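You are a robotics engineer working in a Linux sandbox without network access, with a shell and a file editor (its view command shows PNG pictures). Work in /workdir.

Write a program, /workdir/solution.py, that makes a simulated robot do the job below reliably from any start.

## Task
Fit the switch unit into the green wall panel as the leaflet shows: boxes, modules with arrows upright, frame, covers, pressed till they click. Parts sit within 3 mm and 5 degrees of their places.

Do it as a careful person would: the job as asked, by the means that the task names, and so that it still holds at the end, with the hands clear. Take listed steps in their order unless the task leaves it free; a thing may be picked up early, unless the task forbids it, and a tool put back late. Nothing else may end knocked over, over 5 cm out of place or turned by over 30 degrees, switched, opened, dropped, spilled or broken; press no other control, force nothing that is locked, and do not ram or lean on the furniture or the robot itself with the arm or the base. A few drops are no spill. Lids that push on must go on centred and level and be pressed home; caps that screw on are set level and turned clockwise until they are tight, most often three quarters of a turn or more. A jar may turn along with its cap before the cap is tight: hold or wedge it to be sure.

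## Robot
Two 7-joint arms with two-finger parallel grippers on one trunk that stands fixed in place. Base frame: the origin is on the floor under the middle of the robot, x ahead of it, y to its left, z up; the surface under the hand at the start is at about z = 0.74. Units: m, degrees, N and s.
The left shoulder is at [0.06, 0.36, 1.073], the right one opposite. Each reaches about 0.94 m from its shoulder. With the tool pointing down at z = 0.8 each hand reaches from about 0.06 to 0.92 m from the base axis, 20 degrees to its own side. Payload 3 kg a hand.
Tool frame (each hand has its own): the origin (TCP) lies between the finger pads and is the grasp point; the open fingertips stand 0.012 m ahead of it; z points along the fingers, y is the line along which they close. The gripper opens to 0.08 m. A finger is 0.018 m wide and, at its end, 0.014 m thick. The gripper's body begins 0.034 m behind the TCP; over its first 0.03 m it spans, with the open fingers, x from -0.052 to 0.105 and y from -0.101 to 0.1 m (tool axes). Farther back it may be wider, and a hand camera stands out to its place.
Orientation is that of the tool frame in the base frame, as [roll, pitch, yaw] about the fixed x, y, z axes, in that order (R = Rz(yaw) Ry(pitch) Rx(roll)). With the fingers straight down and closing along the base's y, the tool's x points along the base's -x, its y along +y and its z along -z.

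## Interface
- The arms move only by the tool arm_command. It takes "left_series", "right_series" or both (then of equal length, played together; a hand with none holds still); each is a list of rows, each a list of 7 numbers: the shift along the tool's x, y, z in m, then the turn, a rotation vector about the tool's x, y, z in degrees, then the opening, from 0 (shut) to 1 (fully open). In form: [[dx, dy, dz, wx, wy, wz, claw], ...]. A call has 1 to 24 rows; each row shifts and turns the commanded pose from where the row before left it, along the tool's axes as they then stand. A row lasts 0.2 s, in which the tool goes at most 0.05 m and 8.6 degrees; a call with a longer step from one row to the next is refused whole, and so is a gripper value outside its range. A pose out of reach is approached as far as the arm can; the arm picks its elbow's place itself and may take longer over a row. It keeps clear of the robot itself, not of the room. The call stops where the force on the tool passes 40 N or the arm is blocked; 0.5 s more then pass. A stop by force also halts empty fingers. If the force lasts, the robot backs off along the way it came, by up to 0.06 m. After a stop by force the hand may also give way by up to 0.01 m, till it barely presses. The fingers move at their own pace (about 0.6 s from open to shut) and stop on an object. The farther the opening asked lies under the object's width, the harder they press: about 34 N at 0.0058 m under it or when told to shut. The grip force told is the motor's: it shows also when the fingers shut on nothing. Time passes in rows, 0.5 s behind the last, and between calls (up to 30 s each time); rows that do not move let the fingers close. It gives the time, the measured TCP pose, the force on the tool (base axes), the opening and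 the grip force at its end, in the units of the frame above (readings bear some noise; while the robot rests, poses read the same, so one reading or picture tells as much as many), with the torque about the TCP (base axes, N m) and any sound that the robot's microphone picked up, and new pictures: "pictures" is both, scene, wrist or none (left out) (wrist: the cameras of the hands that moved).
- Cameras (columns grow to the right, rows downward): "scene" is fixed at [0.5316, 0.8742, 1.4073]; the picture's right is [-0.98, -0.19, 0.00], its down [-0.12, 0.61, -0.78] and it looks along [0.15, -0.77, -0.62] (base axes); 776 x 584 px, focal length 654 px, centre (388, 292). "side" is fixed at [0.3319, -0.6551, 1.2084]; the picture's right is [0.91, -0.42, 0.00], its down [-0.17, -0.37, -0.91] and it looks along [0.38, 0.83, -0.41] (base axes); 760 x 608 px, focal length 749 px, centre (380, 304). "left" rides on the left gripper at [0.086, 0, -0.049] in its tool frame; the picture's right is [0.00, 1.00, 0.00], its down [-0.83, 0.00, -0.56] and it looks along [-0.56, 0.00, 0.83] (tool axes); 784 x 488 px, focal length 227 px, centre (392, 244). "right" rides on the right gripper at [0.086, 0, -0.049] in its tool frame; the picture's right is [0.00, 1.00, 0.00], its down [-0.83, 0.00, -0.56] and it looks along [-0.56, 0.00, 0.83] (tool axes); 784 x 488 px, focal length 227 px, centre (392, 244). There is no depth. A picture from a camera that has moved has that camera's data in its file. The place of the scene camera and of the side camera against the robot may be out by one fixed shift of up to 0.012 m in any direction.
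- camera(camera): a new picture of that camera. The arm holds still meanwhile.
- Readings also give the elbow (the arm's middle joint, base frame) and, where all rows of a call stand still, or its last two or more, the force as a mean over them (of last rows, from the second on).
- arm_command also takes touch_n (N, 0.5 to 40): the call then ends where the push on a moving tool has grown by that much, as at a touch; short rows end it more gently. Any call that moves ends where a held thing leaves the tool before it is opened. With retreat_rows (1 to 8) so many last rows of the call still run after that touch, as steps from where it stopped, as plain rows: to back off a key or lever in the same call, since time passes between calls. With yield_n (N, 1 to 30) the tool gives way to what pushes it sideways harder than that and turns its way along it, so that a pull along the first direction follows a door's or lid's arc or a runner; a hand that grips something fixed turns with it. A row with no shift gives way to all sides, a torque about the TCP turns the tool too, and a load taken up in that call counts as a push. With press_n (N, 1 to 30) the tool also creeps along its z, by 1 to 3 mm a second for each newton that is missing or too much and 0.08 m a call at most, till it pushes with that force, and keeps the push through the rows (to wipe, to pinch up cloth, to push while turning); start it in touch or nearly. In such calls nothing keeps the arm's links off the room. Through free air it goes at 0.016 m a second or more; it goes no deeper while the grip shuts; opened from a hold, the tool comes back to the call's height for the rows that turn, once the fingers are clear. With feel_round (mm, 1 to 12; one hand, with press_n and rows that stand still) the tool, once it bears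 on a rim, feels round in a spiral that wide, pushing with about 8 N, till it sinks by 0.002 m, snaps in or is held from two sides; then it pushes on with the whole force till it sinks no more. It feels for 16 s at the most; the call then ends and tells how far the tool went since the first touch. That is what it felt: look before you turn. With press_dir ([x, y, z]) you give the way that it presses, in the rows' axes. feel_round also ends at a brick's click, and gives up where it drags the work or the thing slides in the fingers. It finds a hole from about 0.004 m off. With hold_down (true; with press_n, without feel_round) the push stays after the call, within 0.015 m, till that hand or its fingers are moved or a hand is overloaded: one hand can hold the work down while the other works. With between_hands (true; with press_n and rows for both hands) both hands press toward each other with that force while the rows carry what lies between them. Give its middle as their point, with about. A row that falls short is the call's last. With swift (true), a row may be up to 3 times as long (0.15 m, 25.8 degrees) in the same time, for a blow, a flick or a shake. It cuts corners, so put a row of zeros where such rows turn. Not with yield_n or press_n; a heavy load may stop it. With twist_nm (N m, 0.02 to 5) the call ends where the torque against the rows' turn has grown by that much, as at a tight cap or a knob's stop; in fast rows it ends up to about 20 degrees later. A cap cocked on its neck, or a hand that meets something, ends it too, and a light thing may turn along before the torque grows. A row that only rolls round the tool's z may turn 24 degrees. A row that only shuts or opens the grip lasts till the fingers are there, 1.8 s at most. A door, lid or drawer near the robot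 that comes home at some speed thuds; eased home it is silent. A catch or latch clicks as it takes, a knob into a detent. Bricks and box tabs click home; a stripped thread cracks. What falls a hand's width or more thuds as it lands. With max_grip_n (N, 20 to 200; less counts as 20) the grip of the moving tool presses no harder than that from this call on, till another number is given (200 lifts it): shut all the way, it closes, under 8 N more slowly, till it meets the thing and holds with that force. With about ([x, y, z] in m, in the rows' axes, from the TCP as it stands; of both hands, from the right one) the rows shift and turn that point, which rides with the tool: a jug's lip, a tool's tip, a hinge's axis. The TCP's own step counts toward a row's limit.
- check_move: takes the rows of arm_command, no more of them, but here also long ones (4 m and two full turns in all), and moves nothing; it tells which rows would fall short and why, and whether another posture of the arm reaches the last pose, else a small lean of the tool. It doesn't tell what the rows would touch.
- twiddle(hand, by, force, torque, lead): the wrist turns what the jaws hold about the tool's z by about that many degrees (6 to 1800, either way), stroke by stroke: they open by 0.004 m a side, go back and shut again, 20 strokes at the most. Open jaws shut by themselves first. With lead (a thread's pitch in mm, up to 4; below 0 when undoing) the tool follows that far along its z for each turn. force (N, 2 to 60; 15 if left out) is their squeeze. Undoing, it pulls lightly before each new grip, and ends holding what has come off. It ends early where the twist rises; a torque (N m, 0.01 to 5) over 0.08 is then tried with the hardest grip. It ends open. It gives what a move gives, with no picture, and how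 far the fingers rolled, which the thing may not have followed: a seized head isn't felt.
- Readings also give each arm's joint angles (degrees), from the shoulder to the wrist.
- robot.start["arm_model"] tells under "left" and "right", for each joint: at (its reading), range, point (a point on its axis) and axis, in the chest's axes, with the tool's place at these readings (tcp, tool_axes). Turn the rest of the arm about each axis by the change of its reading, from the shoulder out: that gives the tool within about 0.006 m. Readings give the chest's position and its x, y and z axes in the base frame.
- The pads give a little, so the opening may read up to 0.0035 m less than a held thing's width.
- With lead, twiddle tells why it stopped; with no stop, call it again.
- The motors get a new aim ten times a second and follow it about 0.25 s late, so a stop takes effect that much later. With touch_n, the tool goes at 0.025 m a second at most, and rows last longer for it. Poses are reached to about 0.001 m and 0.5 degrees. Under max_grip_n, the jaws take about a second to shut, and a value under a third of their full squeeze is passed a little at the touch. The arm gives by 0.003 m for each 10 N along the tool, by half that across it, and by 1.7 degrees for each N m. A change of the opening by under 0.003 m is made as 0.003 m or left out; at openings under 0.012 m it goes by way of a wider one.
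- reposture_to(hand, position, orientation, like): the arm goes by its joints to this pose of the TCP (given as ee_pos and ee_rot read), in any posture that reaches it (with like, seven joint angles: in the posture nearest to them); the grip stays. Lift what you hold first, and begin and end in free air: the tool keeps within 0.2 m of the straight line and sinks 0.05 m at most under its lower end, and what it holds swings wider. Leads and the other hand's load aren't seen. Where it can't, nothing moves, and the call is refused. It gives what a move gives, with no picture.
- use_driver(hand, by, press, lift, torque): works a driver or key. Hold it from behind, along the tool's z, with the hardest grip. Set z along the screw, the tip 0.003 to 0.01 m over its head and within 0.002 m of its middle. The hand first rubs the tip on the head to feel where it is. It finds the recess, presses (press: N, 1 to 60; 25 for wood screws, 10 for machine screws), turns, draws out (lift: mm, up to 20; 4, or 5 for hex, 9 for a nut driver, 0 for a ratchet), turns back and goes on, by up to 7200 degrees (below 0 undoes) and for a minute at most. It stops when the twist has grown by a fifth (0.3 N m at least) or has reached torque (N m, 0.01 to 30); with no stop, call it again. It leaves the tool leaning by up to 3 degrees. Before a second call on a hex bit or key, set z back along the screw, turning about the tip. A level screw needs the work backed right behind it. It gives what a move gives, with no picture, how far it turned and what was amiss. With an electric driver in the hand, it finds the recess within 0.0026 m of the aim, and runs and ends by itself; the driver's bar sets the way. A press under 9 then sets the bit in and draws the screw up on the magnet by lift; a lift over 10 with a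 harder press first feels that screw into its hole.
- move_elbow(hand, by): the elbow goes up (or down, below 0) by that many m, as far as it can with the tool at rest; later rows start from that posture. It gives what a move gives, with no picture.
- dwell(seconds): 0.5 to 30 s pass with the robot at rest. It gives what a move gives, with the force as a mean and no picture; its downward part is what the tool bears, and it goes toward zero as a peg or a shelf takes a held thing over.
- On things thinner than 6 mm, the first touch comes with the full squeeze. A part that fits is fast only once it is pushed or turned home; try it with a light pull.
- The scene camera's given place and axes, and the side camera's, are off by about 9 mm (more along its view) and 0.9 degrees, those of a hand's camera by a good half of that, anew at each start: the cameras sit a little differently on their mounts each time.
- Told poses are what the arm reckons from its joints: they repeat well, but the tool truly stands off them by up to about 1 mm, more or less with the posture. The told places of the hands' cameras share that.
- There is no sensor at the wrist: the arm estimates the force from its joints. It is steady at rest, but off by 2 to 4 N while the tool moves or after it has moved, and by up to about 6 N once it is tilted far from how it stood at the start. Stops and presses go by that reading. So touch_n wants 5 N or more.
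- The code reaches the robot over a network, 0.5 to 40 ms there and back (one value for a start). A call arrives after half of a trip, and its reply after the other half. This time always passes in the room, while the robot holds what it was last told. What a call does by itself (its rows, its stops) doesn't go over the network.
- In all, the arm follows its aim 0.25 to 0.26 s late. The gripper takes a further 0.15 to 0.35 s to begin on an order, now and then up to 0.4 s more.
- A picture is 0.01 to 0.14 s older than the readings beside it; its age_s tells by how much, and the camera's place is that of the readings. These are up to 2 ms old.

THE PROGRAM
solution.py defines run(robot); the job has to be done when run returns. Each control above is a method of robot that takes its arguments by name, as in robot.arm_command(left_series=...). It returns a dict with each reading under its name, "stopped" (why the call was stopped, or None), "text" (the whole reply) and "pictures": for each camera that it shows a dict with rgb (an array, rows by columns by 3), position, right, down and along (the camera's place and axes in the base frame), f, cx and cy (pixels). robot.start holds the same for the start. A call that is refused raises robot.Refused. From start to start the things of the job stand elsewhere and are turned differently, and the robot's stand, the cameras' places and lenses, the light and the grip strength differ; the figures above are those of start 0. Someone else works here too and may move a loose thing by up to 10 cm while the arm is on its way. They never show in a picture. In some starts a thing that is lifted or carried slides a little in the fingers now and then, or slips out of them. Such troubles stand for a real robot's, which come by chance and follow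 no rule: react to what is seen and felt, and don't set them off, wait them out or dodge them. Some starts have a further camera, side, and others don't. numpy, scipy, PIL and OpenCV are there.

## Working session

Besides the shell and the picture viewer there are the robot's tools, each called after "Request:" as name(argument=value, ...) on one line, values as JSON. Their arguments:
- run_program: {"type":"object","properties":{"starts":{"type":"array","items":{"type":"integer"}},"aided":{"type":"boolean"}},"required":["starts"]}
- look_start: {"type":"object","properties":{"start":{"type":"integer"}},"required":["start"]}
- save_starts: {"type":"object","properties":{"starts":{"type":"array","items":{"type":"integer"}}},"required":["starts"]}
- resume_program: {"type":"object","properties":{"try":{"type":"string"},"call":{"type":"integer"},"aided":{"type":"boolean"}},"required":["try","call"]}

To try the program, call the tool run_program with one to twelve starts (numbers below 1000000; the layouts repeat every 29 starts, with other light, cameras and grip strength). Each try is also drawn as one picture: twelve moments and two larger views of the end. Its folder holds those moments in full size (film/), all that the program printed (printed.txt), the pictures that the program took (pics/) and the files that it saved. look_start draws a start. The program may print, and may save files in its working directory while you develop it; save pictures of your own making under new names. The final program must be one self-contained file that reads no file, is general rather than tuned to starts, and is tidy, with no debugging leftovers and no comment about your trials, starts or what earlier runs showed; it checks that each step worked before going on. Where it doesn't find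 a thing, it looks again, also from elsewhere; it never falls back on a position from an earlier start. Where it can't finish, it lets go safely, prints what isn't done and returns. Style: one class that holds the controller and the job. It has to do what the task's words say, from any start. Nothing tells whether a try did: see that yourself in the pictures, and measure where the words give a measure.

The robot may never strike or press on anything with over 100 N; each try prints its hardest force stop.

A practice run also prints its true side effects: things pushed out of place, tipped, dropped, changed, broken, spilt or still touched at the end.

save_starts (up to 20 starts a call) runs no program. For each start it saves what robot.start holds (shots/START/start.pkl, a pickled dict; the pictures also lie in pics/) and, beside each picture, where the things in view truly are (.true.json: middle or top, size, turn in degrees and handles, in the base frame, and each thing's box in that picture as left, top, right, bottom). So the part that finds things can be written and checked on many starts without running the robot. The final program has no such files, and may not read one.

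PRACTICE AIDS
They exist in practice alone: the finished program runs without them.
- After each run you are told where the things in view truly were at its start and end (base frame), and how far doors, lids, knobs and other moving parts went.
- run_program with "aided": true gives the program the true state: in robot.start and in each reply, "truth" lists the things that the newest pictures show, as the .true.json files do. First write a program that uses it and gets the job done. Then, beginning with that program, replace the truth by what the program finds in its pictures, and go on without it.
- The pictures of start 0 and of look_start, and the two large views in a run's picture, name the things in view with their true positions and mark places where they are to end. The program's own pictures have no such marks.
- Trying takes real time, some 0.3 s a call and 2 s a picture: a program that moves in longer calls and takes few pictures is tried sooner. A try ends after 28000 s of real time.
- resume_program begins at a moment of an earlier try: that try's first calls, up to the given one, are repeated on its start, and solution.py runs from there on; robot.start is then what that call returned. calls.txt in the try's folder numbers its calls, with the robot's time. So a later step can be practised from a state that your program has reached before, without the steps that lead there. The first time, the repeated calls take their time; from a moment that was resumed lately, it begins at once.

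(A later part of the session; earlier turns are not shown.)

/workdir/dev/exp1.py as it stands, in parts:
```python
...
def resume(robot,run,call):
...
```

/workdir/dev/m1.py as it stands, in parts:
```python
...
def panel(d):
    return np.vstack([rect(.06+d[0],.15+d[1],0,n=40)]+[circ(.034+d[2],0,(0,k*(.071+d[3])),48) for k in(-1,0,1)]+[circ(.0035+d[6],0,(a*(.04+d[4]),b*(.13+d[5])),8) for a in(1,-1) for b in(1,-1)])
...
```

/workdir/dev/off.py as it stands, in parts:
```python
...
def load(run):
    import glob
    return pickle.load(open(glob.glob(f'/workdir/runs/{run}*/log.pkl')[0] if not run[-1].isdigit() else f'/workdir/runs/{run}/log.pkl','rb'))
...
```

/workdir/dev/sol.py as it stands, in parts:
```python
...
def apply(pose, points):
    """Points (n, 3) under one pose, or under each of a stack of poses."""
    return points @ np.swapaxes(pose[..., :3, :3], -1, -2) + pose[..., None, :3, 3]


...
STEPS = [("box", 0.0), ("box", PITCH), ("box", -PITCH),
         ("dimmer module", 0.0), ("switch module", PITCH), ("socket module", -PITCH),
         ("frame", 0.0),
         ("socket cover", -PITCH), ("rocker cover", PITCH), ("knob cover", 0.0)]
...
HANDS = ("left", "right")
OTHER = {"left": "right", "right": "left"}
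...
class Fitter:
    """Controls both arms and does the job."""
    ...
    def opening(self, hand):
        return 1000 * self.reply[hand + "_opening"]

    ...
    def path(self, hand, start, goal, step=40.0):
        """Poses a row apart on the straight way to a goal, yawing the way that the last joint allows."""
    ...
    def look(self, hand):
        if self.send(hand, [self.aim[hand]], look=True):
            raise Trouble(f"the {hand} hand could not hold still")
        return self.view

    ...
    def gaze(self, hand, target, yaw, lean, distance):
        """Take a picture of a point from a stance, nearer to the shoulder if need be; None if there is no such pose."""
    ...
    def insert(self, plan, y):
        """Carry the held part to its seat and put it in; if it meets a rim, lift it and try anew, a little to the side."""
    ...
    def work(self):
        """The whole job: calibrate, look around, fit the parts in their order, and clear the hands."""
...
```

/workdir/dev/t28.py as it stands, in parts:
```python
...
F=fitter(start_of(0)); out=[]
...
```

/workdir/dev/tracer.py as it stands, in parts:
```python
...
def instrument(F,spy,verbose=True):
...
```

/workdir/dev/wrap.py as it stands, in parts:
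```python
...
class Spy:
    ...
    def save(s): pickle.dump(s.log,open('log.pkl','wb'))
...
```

```bash
cd /workdir && sed -n 1130,1480p solution.py
```

```text
        self.note([part])
        return None

    # ------------------------------------------------------------ handling parts

    def choose(self, name, y, detour):
        """The easiest plan for one of the loose parts of a name; with a detour it may lead to a free spot first."""
        parts = self.locate(name)
        name, seats = parts[0].name, self.rests(parts[0]) if parts[0].name in TIPPED else self.seats(name, y)
        plans = [plan for part in parts for plan in self.plans(part, seats)]
        if detour and all(plan.cost > 50 for plan in plans):
            spots = list(islice((spot for spot in self.spots(name) if self.plans(Record(name=name, pose=spot), seats)), 24))
            plans += [plan for part in parts for plan in self.plans(part, spots, aside=True)]
        if not plans:
            parts[0].score = 0.0
            self.postpone()
            raise Trouble(f"there is no way to take the {name}")
        return min(plans, key=lambda plan: plan.cost)

    def postpone(self):
        """Let the next part wait for the others in its step of the leaflet, which may be what hems it in."""
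        families = [SHAPES[name].family for name, _ in self.todo]
        self.todo.insert(families.count(families[0]) - 1, self.todo.pop(0))

    def confirm(self, part):
        """Measure a part from close by; returns whether it lies about as it was known."""
        view, model, known = self.view, SHAPES[part.name], part.pose
        _, pose = best_of(self.lock_on(view, model, shift(z=z) @ known, (8, 8, 4, 5, 5, 8)) for z in (0, -4, 4))
        seen = self.identify(view, part.name, pose)
        if seen and seen.score > 0.5:
            part.name, part.pose, part.score = seen.name, seen.pose, seen.score + 0.2
            turned = min(model.turns, key=lambda spin: norm(untwist(inv(known) @ seen.pose @ turn(z=spin))[3:]))
            change = untwist(inv(known) @ seen.pose @ turn(z=turned))
            if SHAPES[seen.name] is model and norm(change[:3]) < 12 and norm(change[3:]) < 10:
                part.pose = seen.pose @ turn(z=turned)
                self.review([view])
                return True
            self.note([])
        else:
            part.score = 0.0
            self.review([view], [model.family])
        return False

    def fetch(self, name, y, detour):
        """Pick a part up; returns the plan that it was taken by."""
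        for _ in range(5):
            plan = self.choose(name, y, detour)
            hand, part = plan.hand, plan.part
            way = part.name, hand, plan.key
            self.tried[way] += 1
            self.use(hand)
            self.grip(hand, plan.gape)
            self.travel(hand, part.pose @ plan.hover, look=True)
            if self.confirm(part) and self.approach(plan, self.obstacles(but=part)) > 0:
                break
            self.tried[way] -= bool(part.score)
        else:
            raise Trouble(f"the {name} was not where it seemed to be")
        self.grip(hand, plan.gape)
        self.move(hand, self.toward(hand, part.pose @ shift(z=-16) @ plan.hover), step=8)
        if self.feel(hand, part.pose @ plan.take) > 3.5:
            raise Trouble(f"the fingers met something beside the {name}")
        self.grip(hand, 0)
        self.held = Record(name=part.name, model=plan.model, taken=plan.grasp, grasp=plan.grasp)
        self.loose = [other for other in self.loose if other is not part]
        if not self.holding():
            raise Trouble(f"the fingers missed the {name}")
        self.tried[way] -= 1
        self.rise(hand, 20)
        return plan

    def align(self, y, number, offset):
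        """Bring the held part exactly to an offset from its seat, by pictures that show both."""
        hand, part = self.hand, self.held
        for _ in range(4):
            self.track_held(self.view)
            self.track_panel(self.view, self.solids_of(part))
            seat = self.seats(part.name, y)[number]
            miss, goal = untwist(inv(seat @ offset) @ part.pose), seat @ offset @ part.grasp
            body = apply(seat @ shift(z=self.drop(part.model, part.grasp)) @ part.grasp, BODY)
            if self.slack(hand, goal) < -2 or norm(miss[:2]) > 25 or clearance(body, self.obstacles()) < 2:
                raise Trouble(f"the {part.name} can't be brought to its seat as it is held")
            if norm(miss[:2]) < 1.8 and abs(miss[2]) < 3 and norm(miss[3:]) < 1.3:
                return self.settle(hand, goal)
            self.move(hand, self.toward(hand, goal), step=4, look=True)
        raise Trouble(f"the {part.name} does not keep still in the fingers")

    def lower(self, y, number, nudge):
        """Lower the held part into its seat as far as the fingers allow; returns by how much it was held up."""
        hand, part, model = self.hand, self.held, self.held.model

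        def miss(height):
            return self.feel(hand, self.seats(part.name, y)[number] @ shift(*nudge, height) @ part.grasp)

        self.align(y, number, shift(*nudge, model.stops[0]))
        for height in model.stops[1:]:
            if miss(height) > 2.5:
                return np.inf
            self.look(hand)
            self.align(y, number, shift(*nudge, height))
        drop = self.drop(model, part.grasp)
        return miss(drop + 0.7) if drop else miss(-1.0) - 1.0

    def insert(self, plan, y):
        """Carry the held part to its seat and put it in; if it meets a rim, lift it and try anew, a little to the side."""
        hand, part, model = self.hand, self.held, self.held.model
        self.travel(hand, self.seats(part.name, y)[plan.seat] @ shift(z=model.entry + 16) @ part.grasp, look=True)
        outward = np.array([0, 0.8 * np.sign(y) * (model.family == "module")])     # keeps a plate off its neighbour's
        miss = self.lower(y, plan.seat, outward)
        for nudge in ((0, 0), (0.6, 0), (-0.6, 0), (0, 0.6), (0, -0.6), (0, 0)):
            if miss > 2.7 and self.owed > 0:
                above = self.seats(part.name, y)[plan.seat] @ shift(z=model.stops[0] + 2)
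                self.move(hand, above @ part.grasp, step=8, look=True)
                miss = self.lower(y, plan.seat, outward + nudge)
        if miss > 5 and self.owed > 0:
            raise Trouble(f"the {part.name} does not go into its seat")

    def release(self, hand):
        """Let go and take a picture from above."""
        model, self.held = self.held.model, None
        self.grip(hand, model.gapes[1])
        self.rise(hand, 45, look=True)

    def put(self, pose):
        """Bring the tool down to about a pose, till the held part touches the table, and let go."""
        self.travel(self.hand, shift(z=45) @ pose)
        self.feel(self.hand, shift(z=-5) @ pose)
        self.release(self.hand)

    def lay_down(self, spot=None):
        """Lay the held part on a spot, or on the first one that is within reach."""
        hand, part = self.hand, self.held
        if spot is None:
            spots = [spot for spot in self.spots(part.name) if self.slack(hand, spot @ part.grasp) > 10]
            if not spots:
                raise Trouble(f"there is no room to lay the {part.name} down")
            spot = min(spots[:8], key=lambda spot: abs(self.roll(hand, spot @ part.grasp) + 45))
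        self.put(self.laying(part.model, spot, part.grasp))
        self.note([Record(name=part.name, pose=spot, score=0.6)])

    def turn_over(self):
        """Pass the upturned part to the other hand, which takes it by its face."""
        giver, taker, part = self.hand, OTHER[self.hand], self.held
        model, upright = part.model, SHAPES[part.model.family]
        yaws = {giver: -90, taker: -90 * (model.family == "frame")}

        def awkward(grasp):
            pose = part.pose @ model.own @ grasp
            return norm(untwist(inv(self.aim[taker]) @ pose)[3:]) - norm((pose - self.tool(giver))[:3, 3]) / 5

        self.travel(giver, meeting(giver, yaws[giver], 0, 200))
        try:
            self.swing(giver, yaws[giver], 88, 0)
            self.track_held(self.look(giver))
            self.grip(taker, upright.gapes[0])
            self.move(taker, meeting(taker, yaws[taker], 0, 280))
            self.swing(taker, yaws[taker], 88, 150)
            grasp = min((grasp for _, lean, grasp in self.grasps(upright) if not lean), key=awkward)
            self.move(taker, part.pose @ model.own @ grasp @ shift(z=-45))
            self.feel(taker, part.pose @ model.own @ grasp)
            self.grip(taker, 0)
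            if abs(self.opening(taker) + 1 - upright.width) > 4:
                self.grip(taker, upright.gapes[0])
                raise Trouble(f"the other hand missed the {part.name}")
            self.hand, self.held = taker, Record(name=model.family, model=upright, taken=grasp, grasp=grasp)
            self.grip(giver, model.gapes[0])
        finally:
            for hand in (OTHER[self.hand], self.hand):
                if angle(-self.aim[hand][:3, 2], UP) > 45:
                    self.move(hand, self.aim[hand] @ shift(z=-100))
                    self.swing(hand, yaws[hand], 0, 240)
                self.use(self.hand)

    def set_upright(self, plan):
        """Rock a fallen part back onto its foot, or turn an upturned one over; then see which part it is."""
        if plan.part.name.startswith("fallen"):
            self.put(plan.place)
        else:
            self.turn_over()
            self.lay_down()
        self.grip(self.hand, 80)
        self.gaze(self.hand, self.tool(self.hand)[:3, 3] - 60 * UP, 0, 15, 200)
        self.review([self.view], [plan.model.family])

    def press(self, part, limit, y=0.0):
        """Press on a part with the fingertips: on the rim of a box or a socket, else on its middle line."""
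        hand, top = self.hand, SHAPES[part.name].high
        opening = {"box": 58, "socket cover": 30}.get(part.name, 0)
        yaw = 90 * round(wrap(heading(self.aim[hand]) - heading(part.pose)) / 90)
        ways = product((0, 90, -90, 180), range(-30, 36, 5))
        for spin, lean in sorted(ways, key=lambda way: abs(way[0]) / 12 + abs(way[1])):
            pose = stance(heading(part.pose) + yaw + spin, lean)
            pose[:3, 3] = apply(part.pose, np.array([[0, y, top]]))[0] - (pose @ lowest_edge(lean))[:3, 3]
            if self.slack(hand, pose) > 8 and self.room(shift(z=4) @ pose, opening, self.obstacles()) > 0:
                break
        else:
            raise Trouble(f"the {part.name} is out of reach")
        self.grip(hand, opening)
        self.move(hand, shift(z=25) @ pose, shift(z=6) @ pose, step=15)
        self.feel(hand, shift(z=-12 - max(part.offset[2], 0)) @ pose)
        if SHAPES[part.name].family == "module" and part.hole:      # draws its plate off its neighbour's
            self.push(hand, 7)
            self.send(hand, [shift(*np.sign(part.hole) * way * part.pose[:3, 1]) @ self.aim[hand] for way in (0.7, 1.4, 2)])
        self.push(hand, limit)
        self.rise(hand, 45, look=True)

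    def wedged(self, part):
        """Whether a part is the frame and lies on the modules so that the fingers find no room in its windows."""
        seats = self.seats("frame", 0)
        return part.name == "frame" and norm((part.pose - seats[0])[:3, 3]) < 45 and not self.plans(part, seats)

    def shove(self, frame):
        """Slide the frame toward its seat with the fingers' flanks, by the side that stands out most."""
        half, sides = SHAPES["frame"].half, []
        rim = apply(frame.pose, rectangle(*half, 0, step=10)[:, :3])
        for quarter in range(4):
            side = self.panel.pose @ turn(z=90 * quarter) @ shift(half[quarter % 2])
            x, y, _ = apply(inv(side), rim).T
            sides.append((x.max(), side @ shift(y=np.average(y, weights=x.clip(0.01)))))
        out, side = best_of(sides)
        for lean, hand, spin in product((0, 10, -10, 20, -20), (self.hand, OTHER[self.hand]), (0, 180)):
            goal = side @ shift(8.5, 0, 4) @ stance(spin, lean) @ shift(z=-FINGERTIP)
            start = shift(*(out + 10) * side[:3, 0]) @ goal
            if self.slack(hand, start) > 8 and min(self.room(pose, 30, self.fixed_solids()) for pose in (start, goal)) > 0:
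                break
        else:
            raise Trouble("the frame is out of reach")
        self.use(hand)
        self.grip(hand, 30)
        self.travel(hand, shift(z=45) @ start)
        if self.feel(hand, start) < 3.5:
            self.feel(hand, goal)
        self.loose.remove(frame)
        self.move(hand, shift(*3 * side[:3, 0]) @ self.aim[hand])
        self.rise(hand, 45, look=True)

    # ------------------------------------------------------------ the job

    def bring(self, name, y):
        """Put a part into its seat; a module is pressed home from the hold."""
        if self.wedged(part := self.locate(name)[0]):
            return self.shove(part)
        detour = True
        for _ in range(5):
            plan = self.fetch(name, y, detour)
            detour = plan.spot is None
            if not detour:
                self.lay_down(plan.spot)
            elif plan.part.name in TIPPED:
                self.set_upright(plan)
            else:
                break
        else:
            raise Trouble(f"the {name} could not be taken upright")
        self.insert(plan, y)
        if SHAPES[name].family == "module":
            self.push(self.hand, PRESS)
            self.rise(self.hand, 0)
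        self.release(self.hand)

    def finish(self, name, y):
        """Press the part in the newest picture till it clicks or another lets go; the frame only has to lie flat."""
        for attempt in range(4):
            part = self.in_seat(self.view, name, y)
            if part is None:
                raise Trouble(f"the {name} is not in its seat")
            flat = part.offset[2] < 1.2 and norm(part.offset[3:5]) < 1.0
            if (flat if name == "frame" else self.owed != 1) or attempt == 3:
                break
            if name == "frame":
                self.press(part, 12, PITCH / 2 * np.sign(part.offset[3]))
            else:
                self.press(part, PRESS + 2 * attempt)
        if self.owed == 1 and part.offset[2] > 2.5:
            raise Trouble(f"the {name} stands proud")
        self.owed -= name == "frame"
        part.pose = self.seats(name, y)[0] @ shift(*part.offset[:2]) @ turn(z=part.offset[5])
        self.fitted.append(part)
        self.todo.remove((name, y))
        self.note([])

    def recover(self):
        """Get the hand free after a trouble: lay down what it holds, or else let go, and rise."""
        hand = self.hand
        if self.holding():
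            with suppress(Trouble):
                self.rise(hand, 30)
            with suppress(Trouble):
                return self.lay_down()
            self.feel(hand, shift(z=self.table - self.tool(hand)[2, 3]) @ self.tool(hand))
        lost, self.held = self.held, None
        self.grip(hand, min(80, max(self.opening(hand) + 8, self.claw[hand])))
        self.rise(hand, 50)
        self.grip(hand, 80)
        if lost and self.gaze(hand, np.r_[self.tool(hand)[:2, 3], self.table], 0, 10, 300):
            self.review([self.view], [lost.model.family])

    def fit_next(self):
        """Fit the next part; after a trouble, see what has become of it and go on from there."""
        self.owed = 1
        for attempt in range(8):
            name, y = self.todo[0]
            try:
                if attempt:
                    self.recover()
                    self.gaze(self.hand, self.seats(name, y)[0][:3, 3], 0, 15, 190)
                    seated = self.in_seat(self.view, name, y)
                    known = sum(part.name == name and part.score > 0.42 for part in self.loose) + bool(seated)
                    self.review([self.view], [SHAPES[name].family] * bool(known < self.wanted()[name]))
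                if not (attempt and seated):
                    self.bring(name, y)
                return self.finish(name, y)
            except self.troubles as trouble:
                print(f"Trying again: {trouble}.")
                self.upset.add(SHAPES[name].family)
        raise Trouble(f"the {name} could not be fitted")

    def secure(self):
        """While a click is owed, press on the topmost part in each hole in turn, the latest last."""
        tops = {part.hole: part for part in self.fitted if part.name != "frame"}
        for part in 3 * sorted(tops.values(), key=lambda part: part is self.fitted[-1]):
            if self.owed > 0:
                try:
                    self.track_panel(self.view)
                    self.press(part, PRESS)
                except self.troubles as trouble:
                    print(f"Trying again: {trouble}.")
                    self.rise(self.hand, 30, look=True)
        if self.owed > 0:
            print(f"Not confirmed: the {self.fitted[-1].name} is in its seat, but a click is missing.")

    def work(self):
        """The whole job: calibrate, look around, fit the parts in their order, and clear the hands."""
        try:
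            for hand in HANDS[::-1]:
                self.find_leaflet(self.calibrate(hand))
                self.survey(hand, ["box", "module", "cover", "frame"])
            while self.todo:
                self.fit_next()
                self.secure()
        except self.troubles as trouble:
            left = ", ".join(name for name, _ in self.todo) or "the last check of the covers"
            print(f"Stopped: {trouble}. Not done: {left}.")
            with suppress(*self.troubles):
                self.recover()
        with suppress(*self.troubles):
            self.park(self.hand)


def run(robot):
    Fitter(robot).work()
```

```bash
cd /workdir && ls runs | tail -30 && R=runs/067_start4086; ls $R | head; cat $R/printed.txt | head -30; sed -n 165,200p $R/calls.txt | cut -c1-200; ls $R/film; ls $R/pics | wc -l; cat dev/exp11.py; sed -n 1,80p dev/exp1.py; cat dev/solution_wrapper.py; cat dev/sheet.py
```

```text
060_start4063
061_start4067
062_start4067
063_start4067
064_start4063
065_start4067
066_start4073
066_start4074
066_start4075
066_start4076
066_start4077
066_start4078
066_start4079
066_start4080
066_start4081
066_start4082
066_start4083
066_start4084
067_start4085
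067_start4086
067_start4087
067_start4088
067_start4089
067_start4090
067_start4091
067_start4092
067_start4093
067_start4094
067_start4095
067_start4096
calls.txt
film
film.png
pics
printed.txt
solution.py
Trying again: the left hand was stopped: stopped in row 6 (left hand): the held thing left the tool; the commanded pose is now the measured one.
Trying again: no frame was found.
Trying again: the left hand fell short of its goal.
Trying again: the left hand fell short of its goal.
Trying again: no frame was found.
Trying again: the left hand fell short of its goal.
Trying again: the left hand fell short of its goal.
Trying again: no frame was found.
Stopped: the frame could not be fitted. Not done: frame, socket cover, rocker cover, knob cover.
165 315.0 s arm_command
166 316.3 s arm_command
167 321.7 s arm_command
168 322.4 s arm_command
169 323.6 s arm_command
170 325.1 s arm_command
171 326.7 s arm_command
172 327.8 s arm_command
173 329.5 s arm_command
174 330.8 s arm_command
175 332.2 s arm_command
176 333.9 s arm_command
177 339.2 s arm_command
178 340.1 s arm_command
179 361.9 s arm_command
180 387.2 s arm_command
181 392.6 s arm_command
182 393.5 s arm_command
183 424.8 s arm_command
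184 430.1 s arm_command
185 431.3 s arm_command
186 434.0 s arm_command
187 439.5 s arm_command
188 440.5 s arm_command
189 475.8 s arm_command
190 476.9 s arm_command
191 480.3 s arm_command
192 485.6 s arm_command
193 486.6 s arm_command
194 521.9 s arm_command
195 523.0 s arm_command
196 526.8 s arm_command
197 532.1 s arm_command
198 533.1 s arm_command
199 568.4 s arm_command
200 569.5 s arm_command
00_0s.png
01_79s.png
02_158s.png
03_248s.png
04_362s.png
05_698s.png
06_1005s.png
07_1597s.png
08_1905s.png
09_2389s.png
10_2817s.png
11_3401s.png
384
"""dev only: goes on from the press of a part"""
import contextlib, traceback
from sol import *
from exp1 import resume
from wrap import Spy
from tracer import instrument
def run(robot,src,call,hand,owed,whole=True):
    spy=Spy(robot); F=resume(spy,src,call); spy.fitter=F; instrument(F,spy); out=open('trace.txt','w',buffering=1)
    F.held=None; F.hand=hand; F.parked={hand:False,OTHER[hand]:True}; F.claw[hand]=round(F.opening(hand)); F.todo=list(STEPS[len(F.fitted):])
    for p in F.fitted: p.hole=PITCH*round(apply(inv(F.panel.pose),p.pose[None,:3,3])[0,1]/PITCH)
    with contextlib.redirect_stdout(out):
        try:
            F.owed=owed; F.rise(hand,40); name,y=F.todo[0]; F.gaze(hand,F.seats(name,y)[0][:3,3],0,15,190)
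            F.finish(name,y); F.secure(); print('OWED',F.owed)
            while F.todo and whole: F.fit_next(); F.secure(); print('OWED',F.owed)
            F.park(F.hand)
        except Exception: traceback.print_exc(file=out)
    spy.save()
import pickle, numpy as np
from sol import *
np.set_printoptions(precision=1,suppress=True,linewidth=200)
def resume(robot,run,call):
    L=pickle.load(open(f'/workdir/runs/{run}/log.pkl','rb')); e=[e for e in L if e['call']==call][0]
    st=dict(robot.start); 
    F=Fitter(robot)
    for k,v in pickle.loads(e['state']).items(): setattr(F,k,v)
    if F.held: F.held.model=SHAPES[F.held.name]
    F.hand=e['hand']; F.parked[OTHER[F.hand]]=True; F.table=F.panel.pose[2,3]-STAND
    F.claw[F.hand]=0 if F.held else F.opening(F.hand)
    return F
def run(robot,src='015_start6',call=267,y=0.0,number=1):
    F=resume(robot,src,call); hand=F.hand; part=F.held; model=SHAPES[part.name]; F.look(hand)
    out=open('exp.txt','w',buffering=1); rng=np.random.default_rng(1)
    def base(): 
        s=F.seats(part.name,y)[number]; m=F.panel.pose@shift(0,y,model.seat)
        s[:3,3]=(s[:3,3]+m[:3,3])/2; return s
    for trial in range(30):
        method=('plain','dither','round')[trial%3]; r=(0,0,0,.7,.7,.7,1.3,1.3,1.3,2)[trial//3]
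        if trial%3==0: a=rng.uniform(0,6.28)
        off=shift(r*np.cos(a),r*np.sin(a))
        F.track_held(F.view); F.track_panel(F.view,F.solids_of(part))
        F.move(hand,F.toward(hand,base()@shift(z=10)@part.grasp),step=4,look=True)
        F.track_held(F.view); F.track_panel(F.view,F.solids_of(part))
        F.settle(hand,off@base()@shift(z=9)@part.grasp); t0=F.reply['time']
        goal=off@base()@shift(z=F.drop(model,part.grasp)+.7)@part.grasp; note=''
        if method=='dither':
            g=F.toward(hand,goal); h=F.aim[hand][2,3]-g[2,3]
            poses=[shift(0.9*np.cos(t*.9),0.9*np.sin(t*.9),h-1.5-(h-1.5)*t/20)@g for t in range(21)]+[g]
            F.send(hand,poses,touch_n=7); miss=F.tool(hand)[2,3]-goal[2,3]
        else:
            miss=F.feel(hand,goal)
            if method=='round' and miss>2.5:
                note='first %.1f '%miss; d=(F.tool(hand)[:3,:3].T@-UP).tolist()
                F.send(hand,[F.aim[hand]]*2,press_n=8,feel_round=3,press_dir=d); F.aim[hand]=F.tool(hand)
                miss=F.tool(hand)[2,3]-goal[2,3]; note+=repr(F.reply['text'][:200])+str(F.reply['stopped'])
        print(method,r,'miss %.1f'%miss,(F.tool(hand)-goal)[:2,3],'F',F.force(hand),'t %.1f'%(F.reply['time']-t0),'grasp',inv(part.grasp)[:3,3],'panel',F.panel.pose[:2,3],'frame',(inv(F.panel.pose)@F.frame().pose)[:2,3],F.clicks,note,file=out)
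        F.rise(hand,12,look=True)
import sys; sys.path.insert(0,'/workdir/dev')
from tracer import run
import sys,glob,os
from PIL import Image, ImageDraw
run=glob.glob(f'/workdir/runs/{sys.argv[1]}')[0]; a,b=int(sys.argv[2]),int(sys.argv[3]); w=int(sys.argv[4]) if len(sys.argv)>4 else 260
fs=[f for f in sorted(glob.glob(run+'/pics/*.png')) if a<=int(os.path.basename(f)[:3])<=b and ('left' in f or 'right' in f)]
n=1600//w; h=int(w*0.75)
W=Image.new('RGB',(n*w,h*((len(fs)+n-1)//n)))
for i,f in enumerate(fs):
    im=Image.open(f).convert('RGB'); X,Y=im.size
    im=im.crop((X/2-Y*2/3,0,X/2+Y*2/3,Y)).resize((w,h),Image.LANCZOS); ImageDraw.Draw(im).text((2,2),os.path.basename(f)[:5],fill='yellow',stroke_width=1,stroke_fill='black')
    W.paste(im,((i%n)*w,(i//n)*h))
W.save('/workdir/view/'+(sys.argv[5] if len(sys.argv)>5 else 'a')+'.png'); print(len(fs))
```

```bash
cd /workdir && python3 dev/sheet.py 067_start4086 168 200 400 a; ls runs/067_start4086/pics | sed -n 1,400p | grep png | tr '\n' ' ' | cut -c1-2500; cat dev/tracer.py; cat dev/wrap.py
```

```text
6
000_left.png 000_right.png 000_scene.png 000_side.png 001_right.png 003_right.png 005_right.png 006_right.png 007_right.png 009_right.png 010_right.png 014_right.png 015_left.png 020_left.png 021_left.png 023_left.png 024_left.png 026_left.png 027_left.png 031_left.png 034_left.png 039_left.png 041_left.png 048_left.png 057_left.png 060_left.png 066_left.png 067_left.png 075_left.png 084_left.png 086_left.png 092_left.png 093_left.png 101_left.png 109_left.png 113_right.png 118_right.png 120_right.png 125_right.png 139_right.png 141_right.png 147_right.png 148_right.png 154_right.png 165_right.png 167_right.png 173_right.png 174_right.png 178_right.png 190_right.png 194_left.png 200_left.png 205_left.png 206_left.png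 208_left.png 211_left.png 216_right.png 218_right.png 222_left.png 224_left.png 228_right.png 230_right.png 234_left.png 236_left.png 240_right.png 242_right.png 246_left.png 248_left.png 252_right.png 254_right.png 257_left.png 260_left.png 263_right.png 266_right.png 269_left.png 272_left.png 275_right.png 277_right.png 281_right.png 282_right.png 284_right.png 288_left.png 290_left.png 293_right.png 296_right.png 299_left.png 301_left.png 305_right.png 307_right.png 310_left.png 312_left.png 316_right.png 318_right.png 321_left.png 323_left.png 328_left.png 329_left.png 331_left.png 335_right.png 337_right.png 340_left.png 342_left.png 346_right.png 348_right.png 351_left.png 353_left.png 357_right.png 359_right.png 362_left.png 364_left.png 369_left.png 370_left.png 372_left.png 375_right.png 377_right.png 381_left.png 383_left.png 386_right.png 388_right.png 392_left.png 394_left.png 397_right.png 399_right.png 402_left.png 405_left.png 408_right.png 410_right.png 413_left.png 415_left.png 419_right.png 421_right.png 424_left.png 426_left.png 429_right.png 431_right.png 435_right.png 436_right.png 438_right.png 441_left.png 443_left.png 447_right.png 449_right.png 452_left.png 454_left.png 457_right.png 459_right.png 463_left.png 465_left.png 468_right.png 470_right.png 473_left.png 475_left.png 479_left.png 480_left.png 483_left.png 486_right.png 488_right.png 491_left.png 493_left.png 497_right.png 499_right.png 502_left.png 504_left.png 507_right.png 509_right.png 512_left.png 515_left.png 519_left.png 520_left.png 522_left.png 525_right.png 527_right.png 531_left.png 533_left.png 536_right.png 538_right.png 541_left.png 543_left.png 546_right.png 548_right.png 552_left.png 554_left.png 557_right.png 559_right.png 562_left.png 564_left
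"""dev only: prints what the fitter does"""
import numpy as np, functools, time
from sol import *
from wrap import Spy
np.set_printoptions(precision=2,suppress=True,linewidth=200)
def short(a): return ' '.join('%.2f'%x for x in a)
def instrument(F,spy,verbose=True):
    def hook(name,after):
        f=getattr(F,name)
        def g(*a,**k):
            old=spy.tag; spy.tag=name if name in('calibrate','survey','fetch','insert','release','press','lay_down') else old
            try: r=f(*a,**k)
            finally: spy.tag=old
            after(r,*a); return r
        setattr(F,name,g)
    P=lambda *a: print('[%d %.0fs]'%(spy.n,F.reply['time']),*a)
    hook('calibrate',lambda r,h:P('cal',h,short(untwist(inv(CAMERA)@F.mount[h])),'| panel',short(untwist(F.panel.pose)),len(r)))
    hook('find_leaflet',lambda r,v:P('leaflet',F.leaflet and (short(untwist(F.leaflet.pose)),round(F.leaflet.score,2))))
    hook('survey',lambda r,*a:P('survey',a,[f'{p.name} {p.score:.2f} {p.pose[0,3]:.0f},{p.pose[1,3]:.0f},{p.pose[2,3]:.0f} y{heading(p.pose):.0f} t{angle(p.pose[:3,2],UP):.0f}' for p in F.loose]))
    hook('choose',lambda r,n,y,d:P('PLAN',n,y,r.hand,r.key,'lean %.0f cost %.0f'%(angle(-r.grasp[:3,2],UP),r.cost),'gape',r.gape,'spot' if r.spot is not None else ''))
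    hook('confirm',lambda r,p:P(' confirm',r,p.name,'%.2f'%p.score,short(p.pose[:3,3]),'yaw %.1f tilt %.1f'%(heading(p.pose),angle(p.pose[:3,2],UP))))
    hook('fetch',lambda r,*a:P(' fetched op',F.opening(F.hand)))
    def held(r,v):
        F._m=F.match(v,SHAPES[F.held.name],F.held.pose)
    hook('track_held',held)
    def tp(r,v,o=()):
        if F.held:
            d=untwist(inv(F.panel.pose)@F.held.pose); P('   held m%.2f'%F._m,'in tool',short(untwist(inv(F.held.grasp))[:3]),'| on panel',short(d),'| panel m%.2f'%F.match(v,F.unit(),F.panel.pose,o),short(untwist(F.panel.pose)))
    hook('track_panel',tp)
    hook('feel',lambda r,h,g:P('   feel miss %.1f'%r,short(F.tool(h)[:3,3]-g[:3,3]),'F',F.force(h)))
    hook('push',lambda r,h,l:P('   push',F.owed,'F',F.force(h),'z %.1f'%F.tool(h)[2,3]))
    hook('in_seat',lambda r,v,n,y:P('  seat',n,r and (short(r.offset),round(F.match(v,SHAPES[n],r.pose,F.fixed_solids()),2))))
    for n in ('insert','release','press','lay_down'): hook(n,lambda r,*a:None)
def run(robot):
    import io,contextlib,sys
    spy=Spy(robot); F=Fitter(spy); spy.fitter=F; instrument(F,spy)
    import os
    n=int(os.getcwd().split('start')[-1])
    if 5000<=n<5100: F.todo=[STEPS[i] for i in ((1,2,0,4,5,3,6,8,9,7),(2,0,1,5,3,4,6,9,7,8))[n%2]]
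    out=open('trace.txt','w',buffering=1)
    try:
        with contextlib.redirect_stdout(out): F.work()
    finally:
        spy.save()
        for l in open('trace.txt'):
            if not l.startswith(('[','  ')): print(l,end='')
"""dev only: logs every call of a program"""
import pickle, numpy as np, traceback, time
class Spy:
    def __init__(s,robot):
        s.robot=robot; s.start=robot.start; s.Refused=robot.Refused; s.log=[]; s.n=0; s.tag=''; s.fitter=None; s.last=robot.start; s.truth=robot.start.get('truth')
    def __getattr__(s,name):
        f=getattr(s.robot,name)
        def call(*a,**k):
            r=f(*a,**k); s.n+=1; s.last=r
            if r.get('pictures') and r.get('truth'): s.truth=r['truth']
            for h,p in (r.get('pictures') or {}).items():
                F=s.fitter
                s.log.append(dict(tag=s.tag,call=s.n,hand=h,pic=p,truth=r.get('truth'),read={k:v for k,v in r.items() if k not in('pictures','truth')},
                    state=pickle.dumps(dict(mount=F.mount,panel=F.panel,leaflet=F.leaflet,held=strip(F.held),fitted=[strip(p) for p in F.fitted],loose=[strip(p) for p in F.loose]))))
            if r.get('stopped') or 'heard' in r['text']: print('      call',s.n,'t',r.get('time'),'|',(r.get('stopped') or '')[:110],[l for l in r['text'].split('\n') if 'heard' in l])
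            return r
        return call
    def save(s): pickle.dump(s.log,open('log.pkl','wb'))
def strip(p):
    return None if p is None else type(p)(**{k:v for k,v in vars(p).items() if k not in('views','model')})
```

View /workdir/view/a.png

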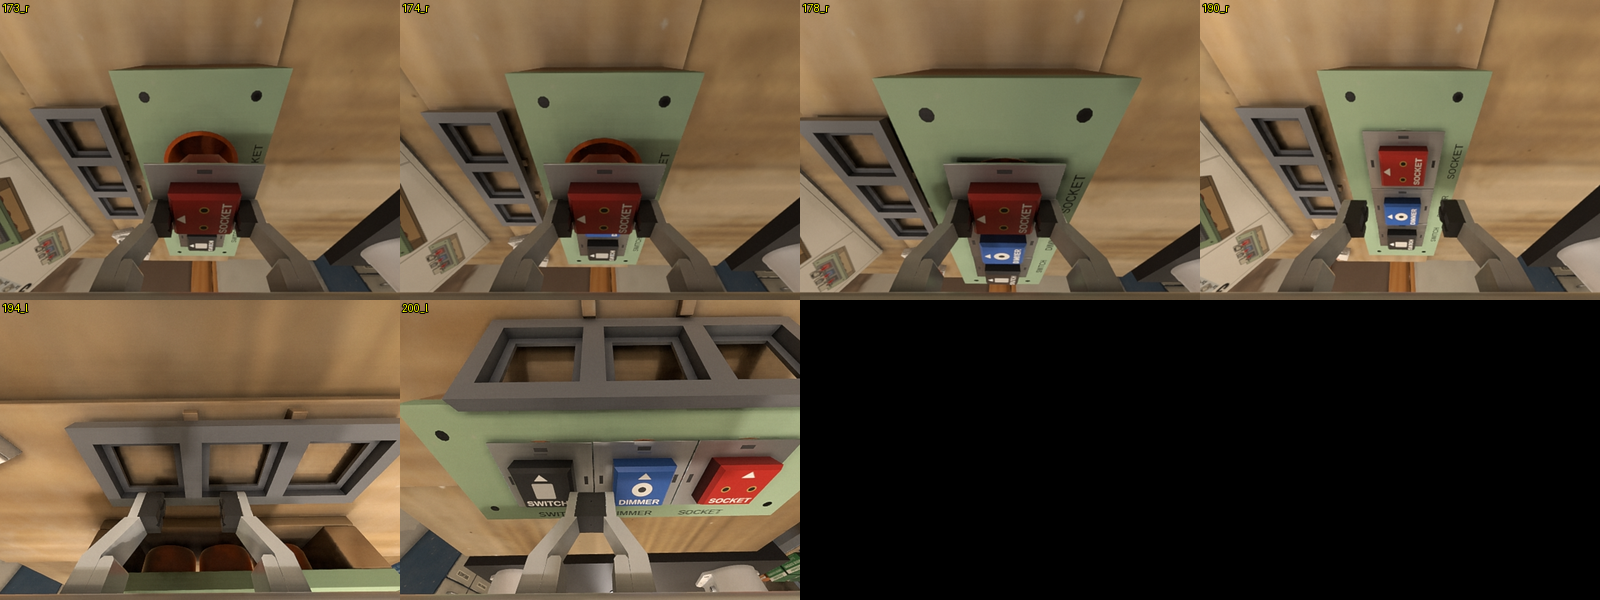

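View /workdir/runs/067_start4086/film.png

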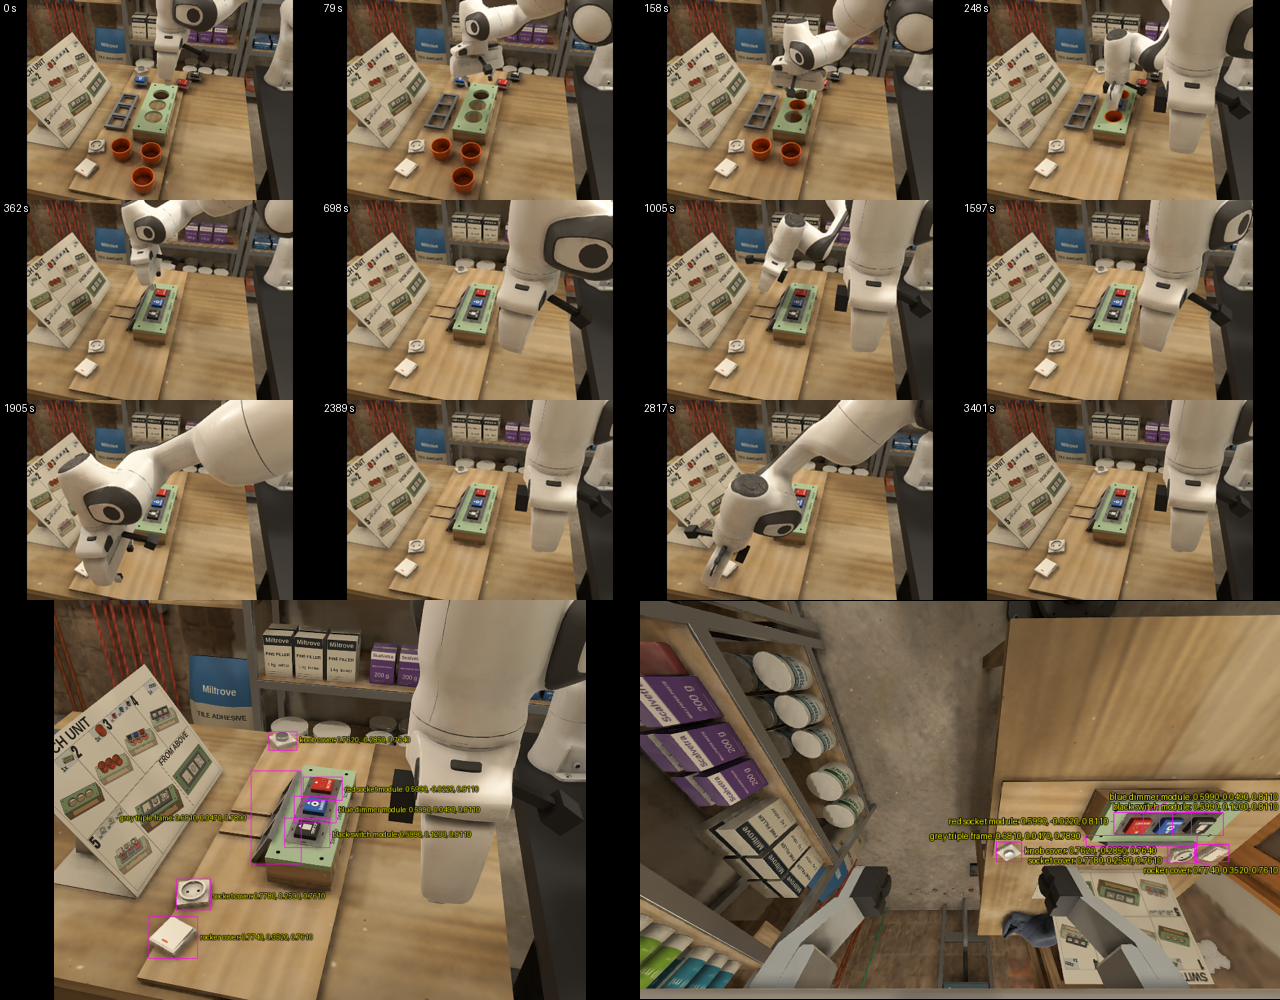

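```bash
cd /workdir && cat > dev/exp12.py <<'EOF'
"""dev only: traced run that ends a few surveys after the frame has been lost"""
import contextlib, traceback
from sol import *
from wrap import Spy
from tracer import instrument
class Enough(Exception): pass
def run(robot):
    spy=Spy(robot); F=Fitter(spy); spy.fitter=F; instrument(F,spy); out=open('trace.txt','w',buffering=1)
    survey=F.survey; n=[0]
    def s(*a):
        if 'frame' in F.upset:
            n[0]+=1
            if n[0]>4: raise Enough
        return survey(*a)
    F.survey=s
    with contextlib.redirect_stdout(out):
        try: F.work()
        except Enough: pass
        except Exception: traceback.print_exc(file=out)
    spy.save()
EOF
cat > solution.py <<'EOF'
import sys; sys.path.insert(0,'/workdir/dev')
from exp12 import run
EOF
cmp dev/sol.py dev/final_v4.py && echo ok
```

```text
ok
```

Request:
run_program(starts=[4086], aided=true)

```text
start 4086: the program ran to its end; ended at 466 s after 279 calls; force stops 0; side effects: none; picture: runs/068_start4086/film.png
truly, at the start (base frame, m): grey triple frame middle [0.75, 0.05, 0.764], turned -90.0 degrees; orange cavity box middle [0.575, 0.267, 0.775], turned -90.0 degrees; orange cavity box middle [0.575, 0.37, 0.775], turned -90.0 degrees; orange cavity box middle [0.68, 0.267, 0.775], turned -90.0 degrees; black switch module middle [0.477, -0.278, 0.76], turned -95.0 degrees; rocker cover middle [0.774, 0.352, 0.761], turned 162.0 degrees; blue dimmer module middle [0.73, -0.161, 0.772], turned 2.0 degrees; knob cover middle [0.762, -0.285, 0.764], turned 41.0 degrees; red socket module middle [0.527, -0.175, 0.772], turned -98.0 degrees; socket cover middle [0.778, 0.259, 0.761], turned -160.0 degrees; green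 wall panel middle [0.6, 0.05, 0.784], turned -90.0 degrees; switch kit board middle [0.66, 0.05, 0.75], turned -90.0 degrees
truly, at the end (base frame, m): grey triple frame middle [0.6, 0.049, 0.824], turned -90.0 degrees; orange cavity box middle [0.6, -0.022, 0.794], turned -120.0 degrees; orange cavity box middle [0.6, 0.049, 0.794], turned -123.0 degrees; orange cavity box middle [0.6, 0.12, 0.794], turned -92.0 degrees; black switch module middle [0.6, 0.12, 0.811], turned -90.0 degrees; rocker cover middle [0.6, 0.12, 0.83], turned -90.0 degrees; blue dimmer module middle [0.6, 0.049, 0.811], turned -90.0 degrees; knob cover middle [0.6, 0.049, 0.834], turned 91.0 degrees; red socket module middle [0.6, -0.022, 0.811], turned -90.0 degrees; socket cover middle [0.6, -0.022, 0.831], turned 90.0 degrees
truly, parts that move: white mailer left front ear turns from 90 (shut) to 0 (open) degrees: -0 at the start, -0 to -0 on the way, -0 at the end; white mailer front wall turns from 90 (shut) to 0 (open) degrees: 0 at the start, 0 to 0 on the way, 0 at the end; white mailer right front ear turns from 90 (shut) to 0 (open) degrees: -0 at the start, -0 to -0 on the way, -0 at the end
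```

```bash
cd /workdir && grep -n "PLAN\|seat" runs/068_start4086/trace.txt | cut -c1-170 | tail -14; python3 - <<'EOF'
import pickle,sys
sys.path.insert(0,'/workdir/dev')
L=pickle.load(open('/workdir/runs/068_start4086/log.pkl','rb'))
for e in L:
    s=pickle.loads(e['state'])
    if len(s['fitted'])==6: print(e['call'],e['hand'],e['tag'],s['held'] and s['held'].name,[p.name for p in s['loose']])
EOF
cat runs/067_start4086/pics/200_left.json | head -40; sed -n 168,180p runs/067_start4086/calls.txt
```

```text
71:[139 281s]   seat switch module ('0.33 0.42 -0.15 -0.15 0.12 -0.15', 0.75)
72:[139 281s] PLAN socket module -71.0 right (90, 0) lean 0 cost 0 gape 62 
84:[164 310s]   seat socket module ('0.20 -0.14 -0.51 -0.17 0.27 0.32', 0.8)
85:[164 310s] PLAN frame 0.0 left (180, 35.5) lean 0 cost 2 gape 36 
92:[181 337s]   seat frame ('0.36 0.35 -0.26 -0.05 0.07 -0.63', 0.9)
93:[181 337s] PLAN socket cover -71.0 left (270, 0) lean 0 cost 2 gape 70 
102:[203 369s]   seat socket cover ('0.61 -0.43 1.58 0.11 0.01 0.11', 0.86)
107:[211 377s]   seat socket cover ('0.40 -0.49 0.30 -0.05 0.16 -0.20', 0.83)
108:[211 377s] PLAN rocker cover 71.0 left (0, 0) lean 0 cost 3 gape 70 
118:[230 404s]   seat rocker cover ('-0.18 0.82 0.65 -0.40 -0.26 0.12', 0.78)
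123:[239 414s]   seat rocker cover ('0.06 0.49 -0.47 0.00 -0.18 0.35', 0.74)
124:[239 414s] PLAN knob cover 0.0 right (0, 0) lean 0 cost 3 gape 70 
138:[270 453s]   seat knob cover ('-0.04 -0.00 1.78 -0.28 -0.04 0.43', 0.77)
143:[278 462s]   seat knob cover ('0.18 -0.11 0.41 0.43 0.52 0.52', 0.81)
168 left fetch None ['frame', 'socket cover', 'knob cover', 'rocker cover']
173 left insert frame ['socket cover', 'knob cover', 'rocker cover']
174 left insert frame ['socket cover', 'knob cover', 'rocker cover']
181 left release None ['socket cover', 'knob cover', 'rocker cover']
{"position": [0.6913, 0.0849, 0.902], "right": [-0.0075, -1.0, 0.0063], "down": [-0.8304, 0.0097, 0.5571], "along": [-0.5571, -0.0011, -0.8304], "f": 227.2, "cx": 392.0, "cy": 244.0, "age_s": 0.119}168 322.4 s arm_command
169 323.6 s arm_command
170 325.1 s arm_command
171 326.7 s arm_command
172 327.8 s arm_command
173 329.5 s arm_command
174 330.8 s arm_command
175 332.2 s arm_command
176 333.9 s arm_command
177 339.2 s arm_command
178 340.1 s arm_command
179 361.9 s arm_command
180 387.2 s arm_command
```

```bash
cd /workdir && cat > dev/exp13.py <<'EOF'
"""dev only: goes on after the frame has been lost"""
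import contextlib, traceback
from sol import *
from exp1 import resume
from wrap import Spy
from tracer import instrument
def setup(robot,src,call,hand):
    spy=Spy(robot); F=resume(spy,src,call); spy.fitter=F; instrument(F,spy)
    F.held=None; F.hand=hand; F.parked={hand:False,OTHER[hand]:True}; F.claw={h:round(F.opening(h)) for h in HANDS}
    F.todo=list(STEPS[len(F.fitted):]); F.loose=[p for p in F.loose if p.name!='frame']; F.upset={'frame'}
    return spy,F
def pictures(robot,src,call,hand):
    spy,F=setup(robot,src,call,hand)
    with contextlib.redirect_stdout(open('trace.txt','w',buffering=1)):
        try:
            F.look(hand); P=F.panel.pose
            for x,how in ((0,(0,15,190)),(82,(0,10,300)),(15,(0,15,260)),(140,(180,24,225)),(82,(180,24,225)),(82,(180,0,150)),(82,(0,-20,150))):
                F.gaze(hand,apply(P,np.array([[x,0,-30]]))[0],*how)
        except Exception: traceback.print_exc()
    spy.save()
EOF
cat > solution.py <<'EOF'
import sys; sys.path.insert(0,'/workdir/dev')
import exp13
def run(robot): exp13.pictures(robot,'068_start4086',168,'left')
EOF
```

```text
(no output)
```

Request:
resume_program(try="067_start4086", call=178, aided=true)

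```text
start 4086: the program ran to its end; ended at 362 s after 10 calls; force stops 0; side effects: none; picture: runs/069_start4086/film.png
truly, at the start (base frame, m): grey triple frame middle [0.75, 0.05, 0.764], turned -90.0 degrees; orange cavity box middle [0.575, 0.267, 0.775], turned -90.0 degrees; orange cavity box middle [0.575, 0.37, 0.775], turned -90.0 degrees; orange cavity box middle [0.68, 0.267, 0.775], turned -90.0 degrees; black switch module middle [0.477, -0.278, 0.76], turned -95.0 degrees; rocker cover middle [0.774, 0.352, 0.761], turned 162.0 degrees; blue dimmer module middle [0.73, -0.161, 0.772], turned 2.0 degrees; knob cover middle [0.762, -0.285, 0.764], turned 41.0 degrees; red socket module middle [0.527, -0.175, 0.772], turned -98.0 degrees; socket cover middle [0.778, 0.259, 0.761], turned -160.0 degrees; green wall panel middle [0.6, 0.05, 0.784], turned -90.0 degrees; switch kit board middle [0.66, 0.05, 0.75], turned -90.0 degrees
truly, at the end (base frame, m): grey triple frame middle [0.681, 0.047, 0.789], turned -90.0 degrees; orange cavity box middle [0.599, 0.12, 0.794], turned -96.0 degrees; orange cavity box middle [0.599, 0.049, 0.794], turned -122.0 degrees; orange cavity box middle [0.599, -0.022, 0.794], turned -125.0 degrees; black switch module middle [0.599, 0.12, 0.811], turned -91.0 degrees; rocker cover middle [0.774, 0.352, 0.761], turned 162.0 degrees; blue dimmer module middle [0.599, 0.049, 0.811], turned -90.0 degrees; knob cover middle [0.762, -0.285, 0.764], turned 41.0 degrees; red socket module middle [0.599, -0.022, 0.811], turned -90.0 degrees; socket cover middle [0.778, 0.259, 0.761], turned -160.0 degrees; green wall panel middle [0.599, 0.049, 0.784], turned -90.0 degrees; switch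 kit board middle [0.66, 0.05, 0.75], turned -90.0 degrees; switch unit leaflet middle [0.974, 0.067, 0.873], turned -91.0 degrees; white mailer left front ear middle [0.641, -0.114, 0.526], turned to -0.0 degrees (shut 90.0, open 0.0); white mailer front wall middle [0.77, -0.115, 0.526], turned to 0.0 degrees (shut 90.0, open 0.0); white mailer right front ear middle [0.899, -0.114, 0.526], turned to -0.0 degrees (shut 90.0, open 0.0)
truly, parts that move: white mailer left front ear turns from 90 (shut) to 0 (open) degrees: -0 at the start, -0 to -0 on the way, -0 at the end; white mailer front wall turns from 90 (shut) to 0 (open) degrees: 0 at the start, 0 to 0 on the way, 0 at the end; white mailer right front ear turns from 90 (shut) to 0 (open) degrees: -0 at the start, -0 to -0 on the way, -0 at the end
```

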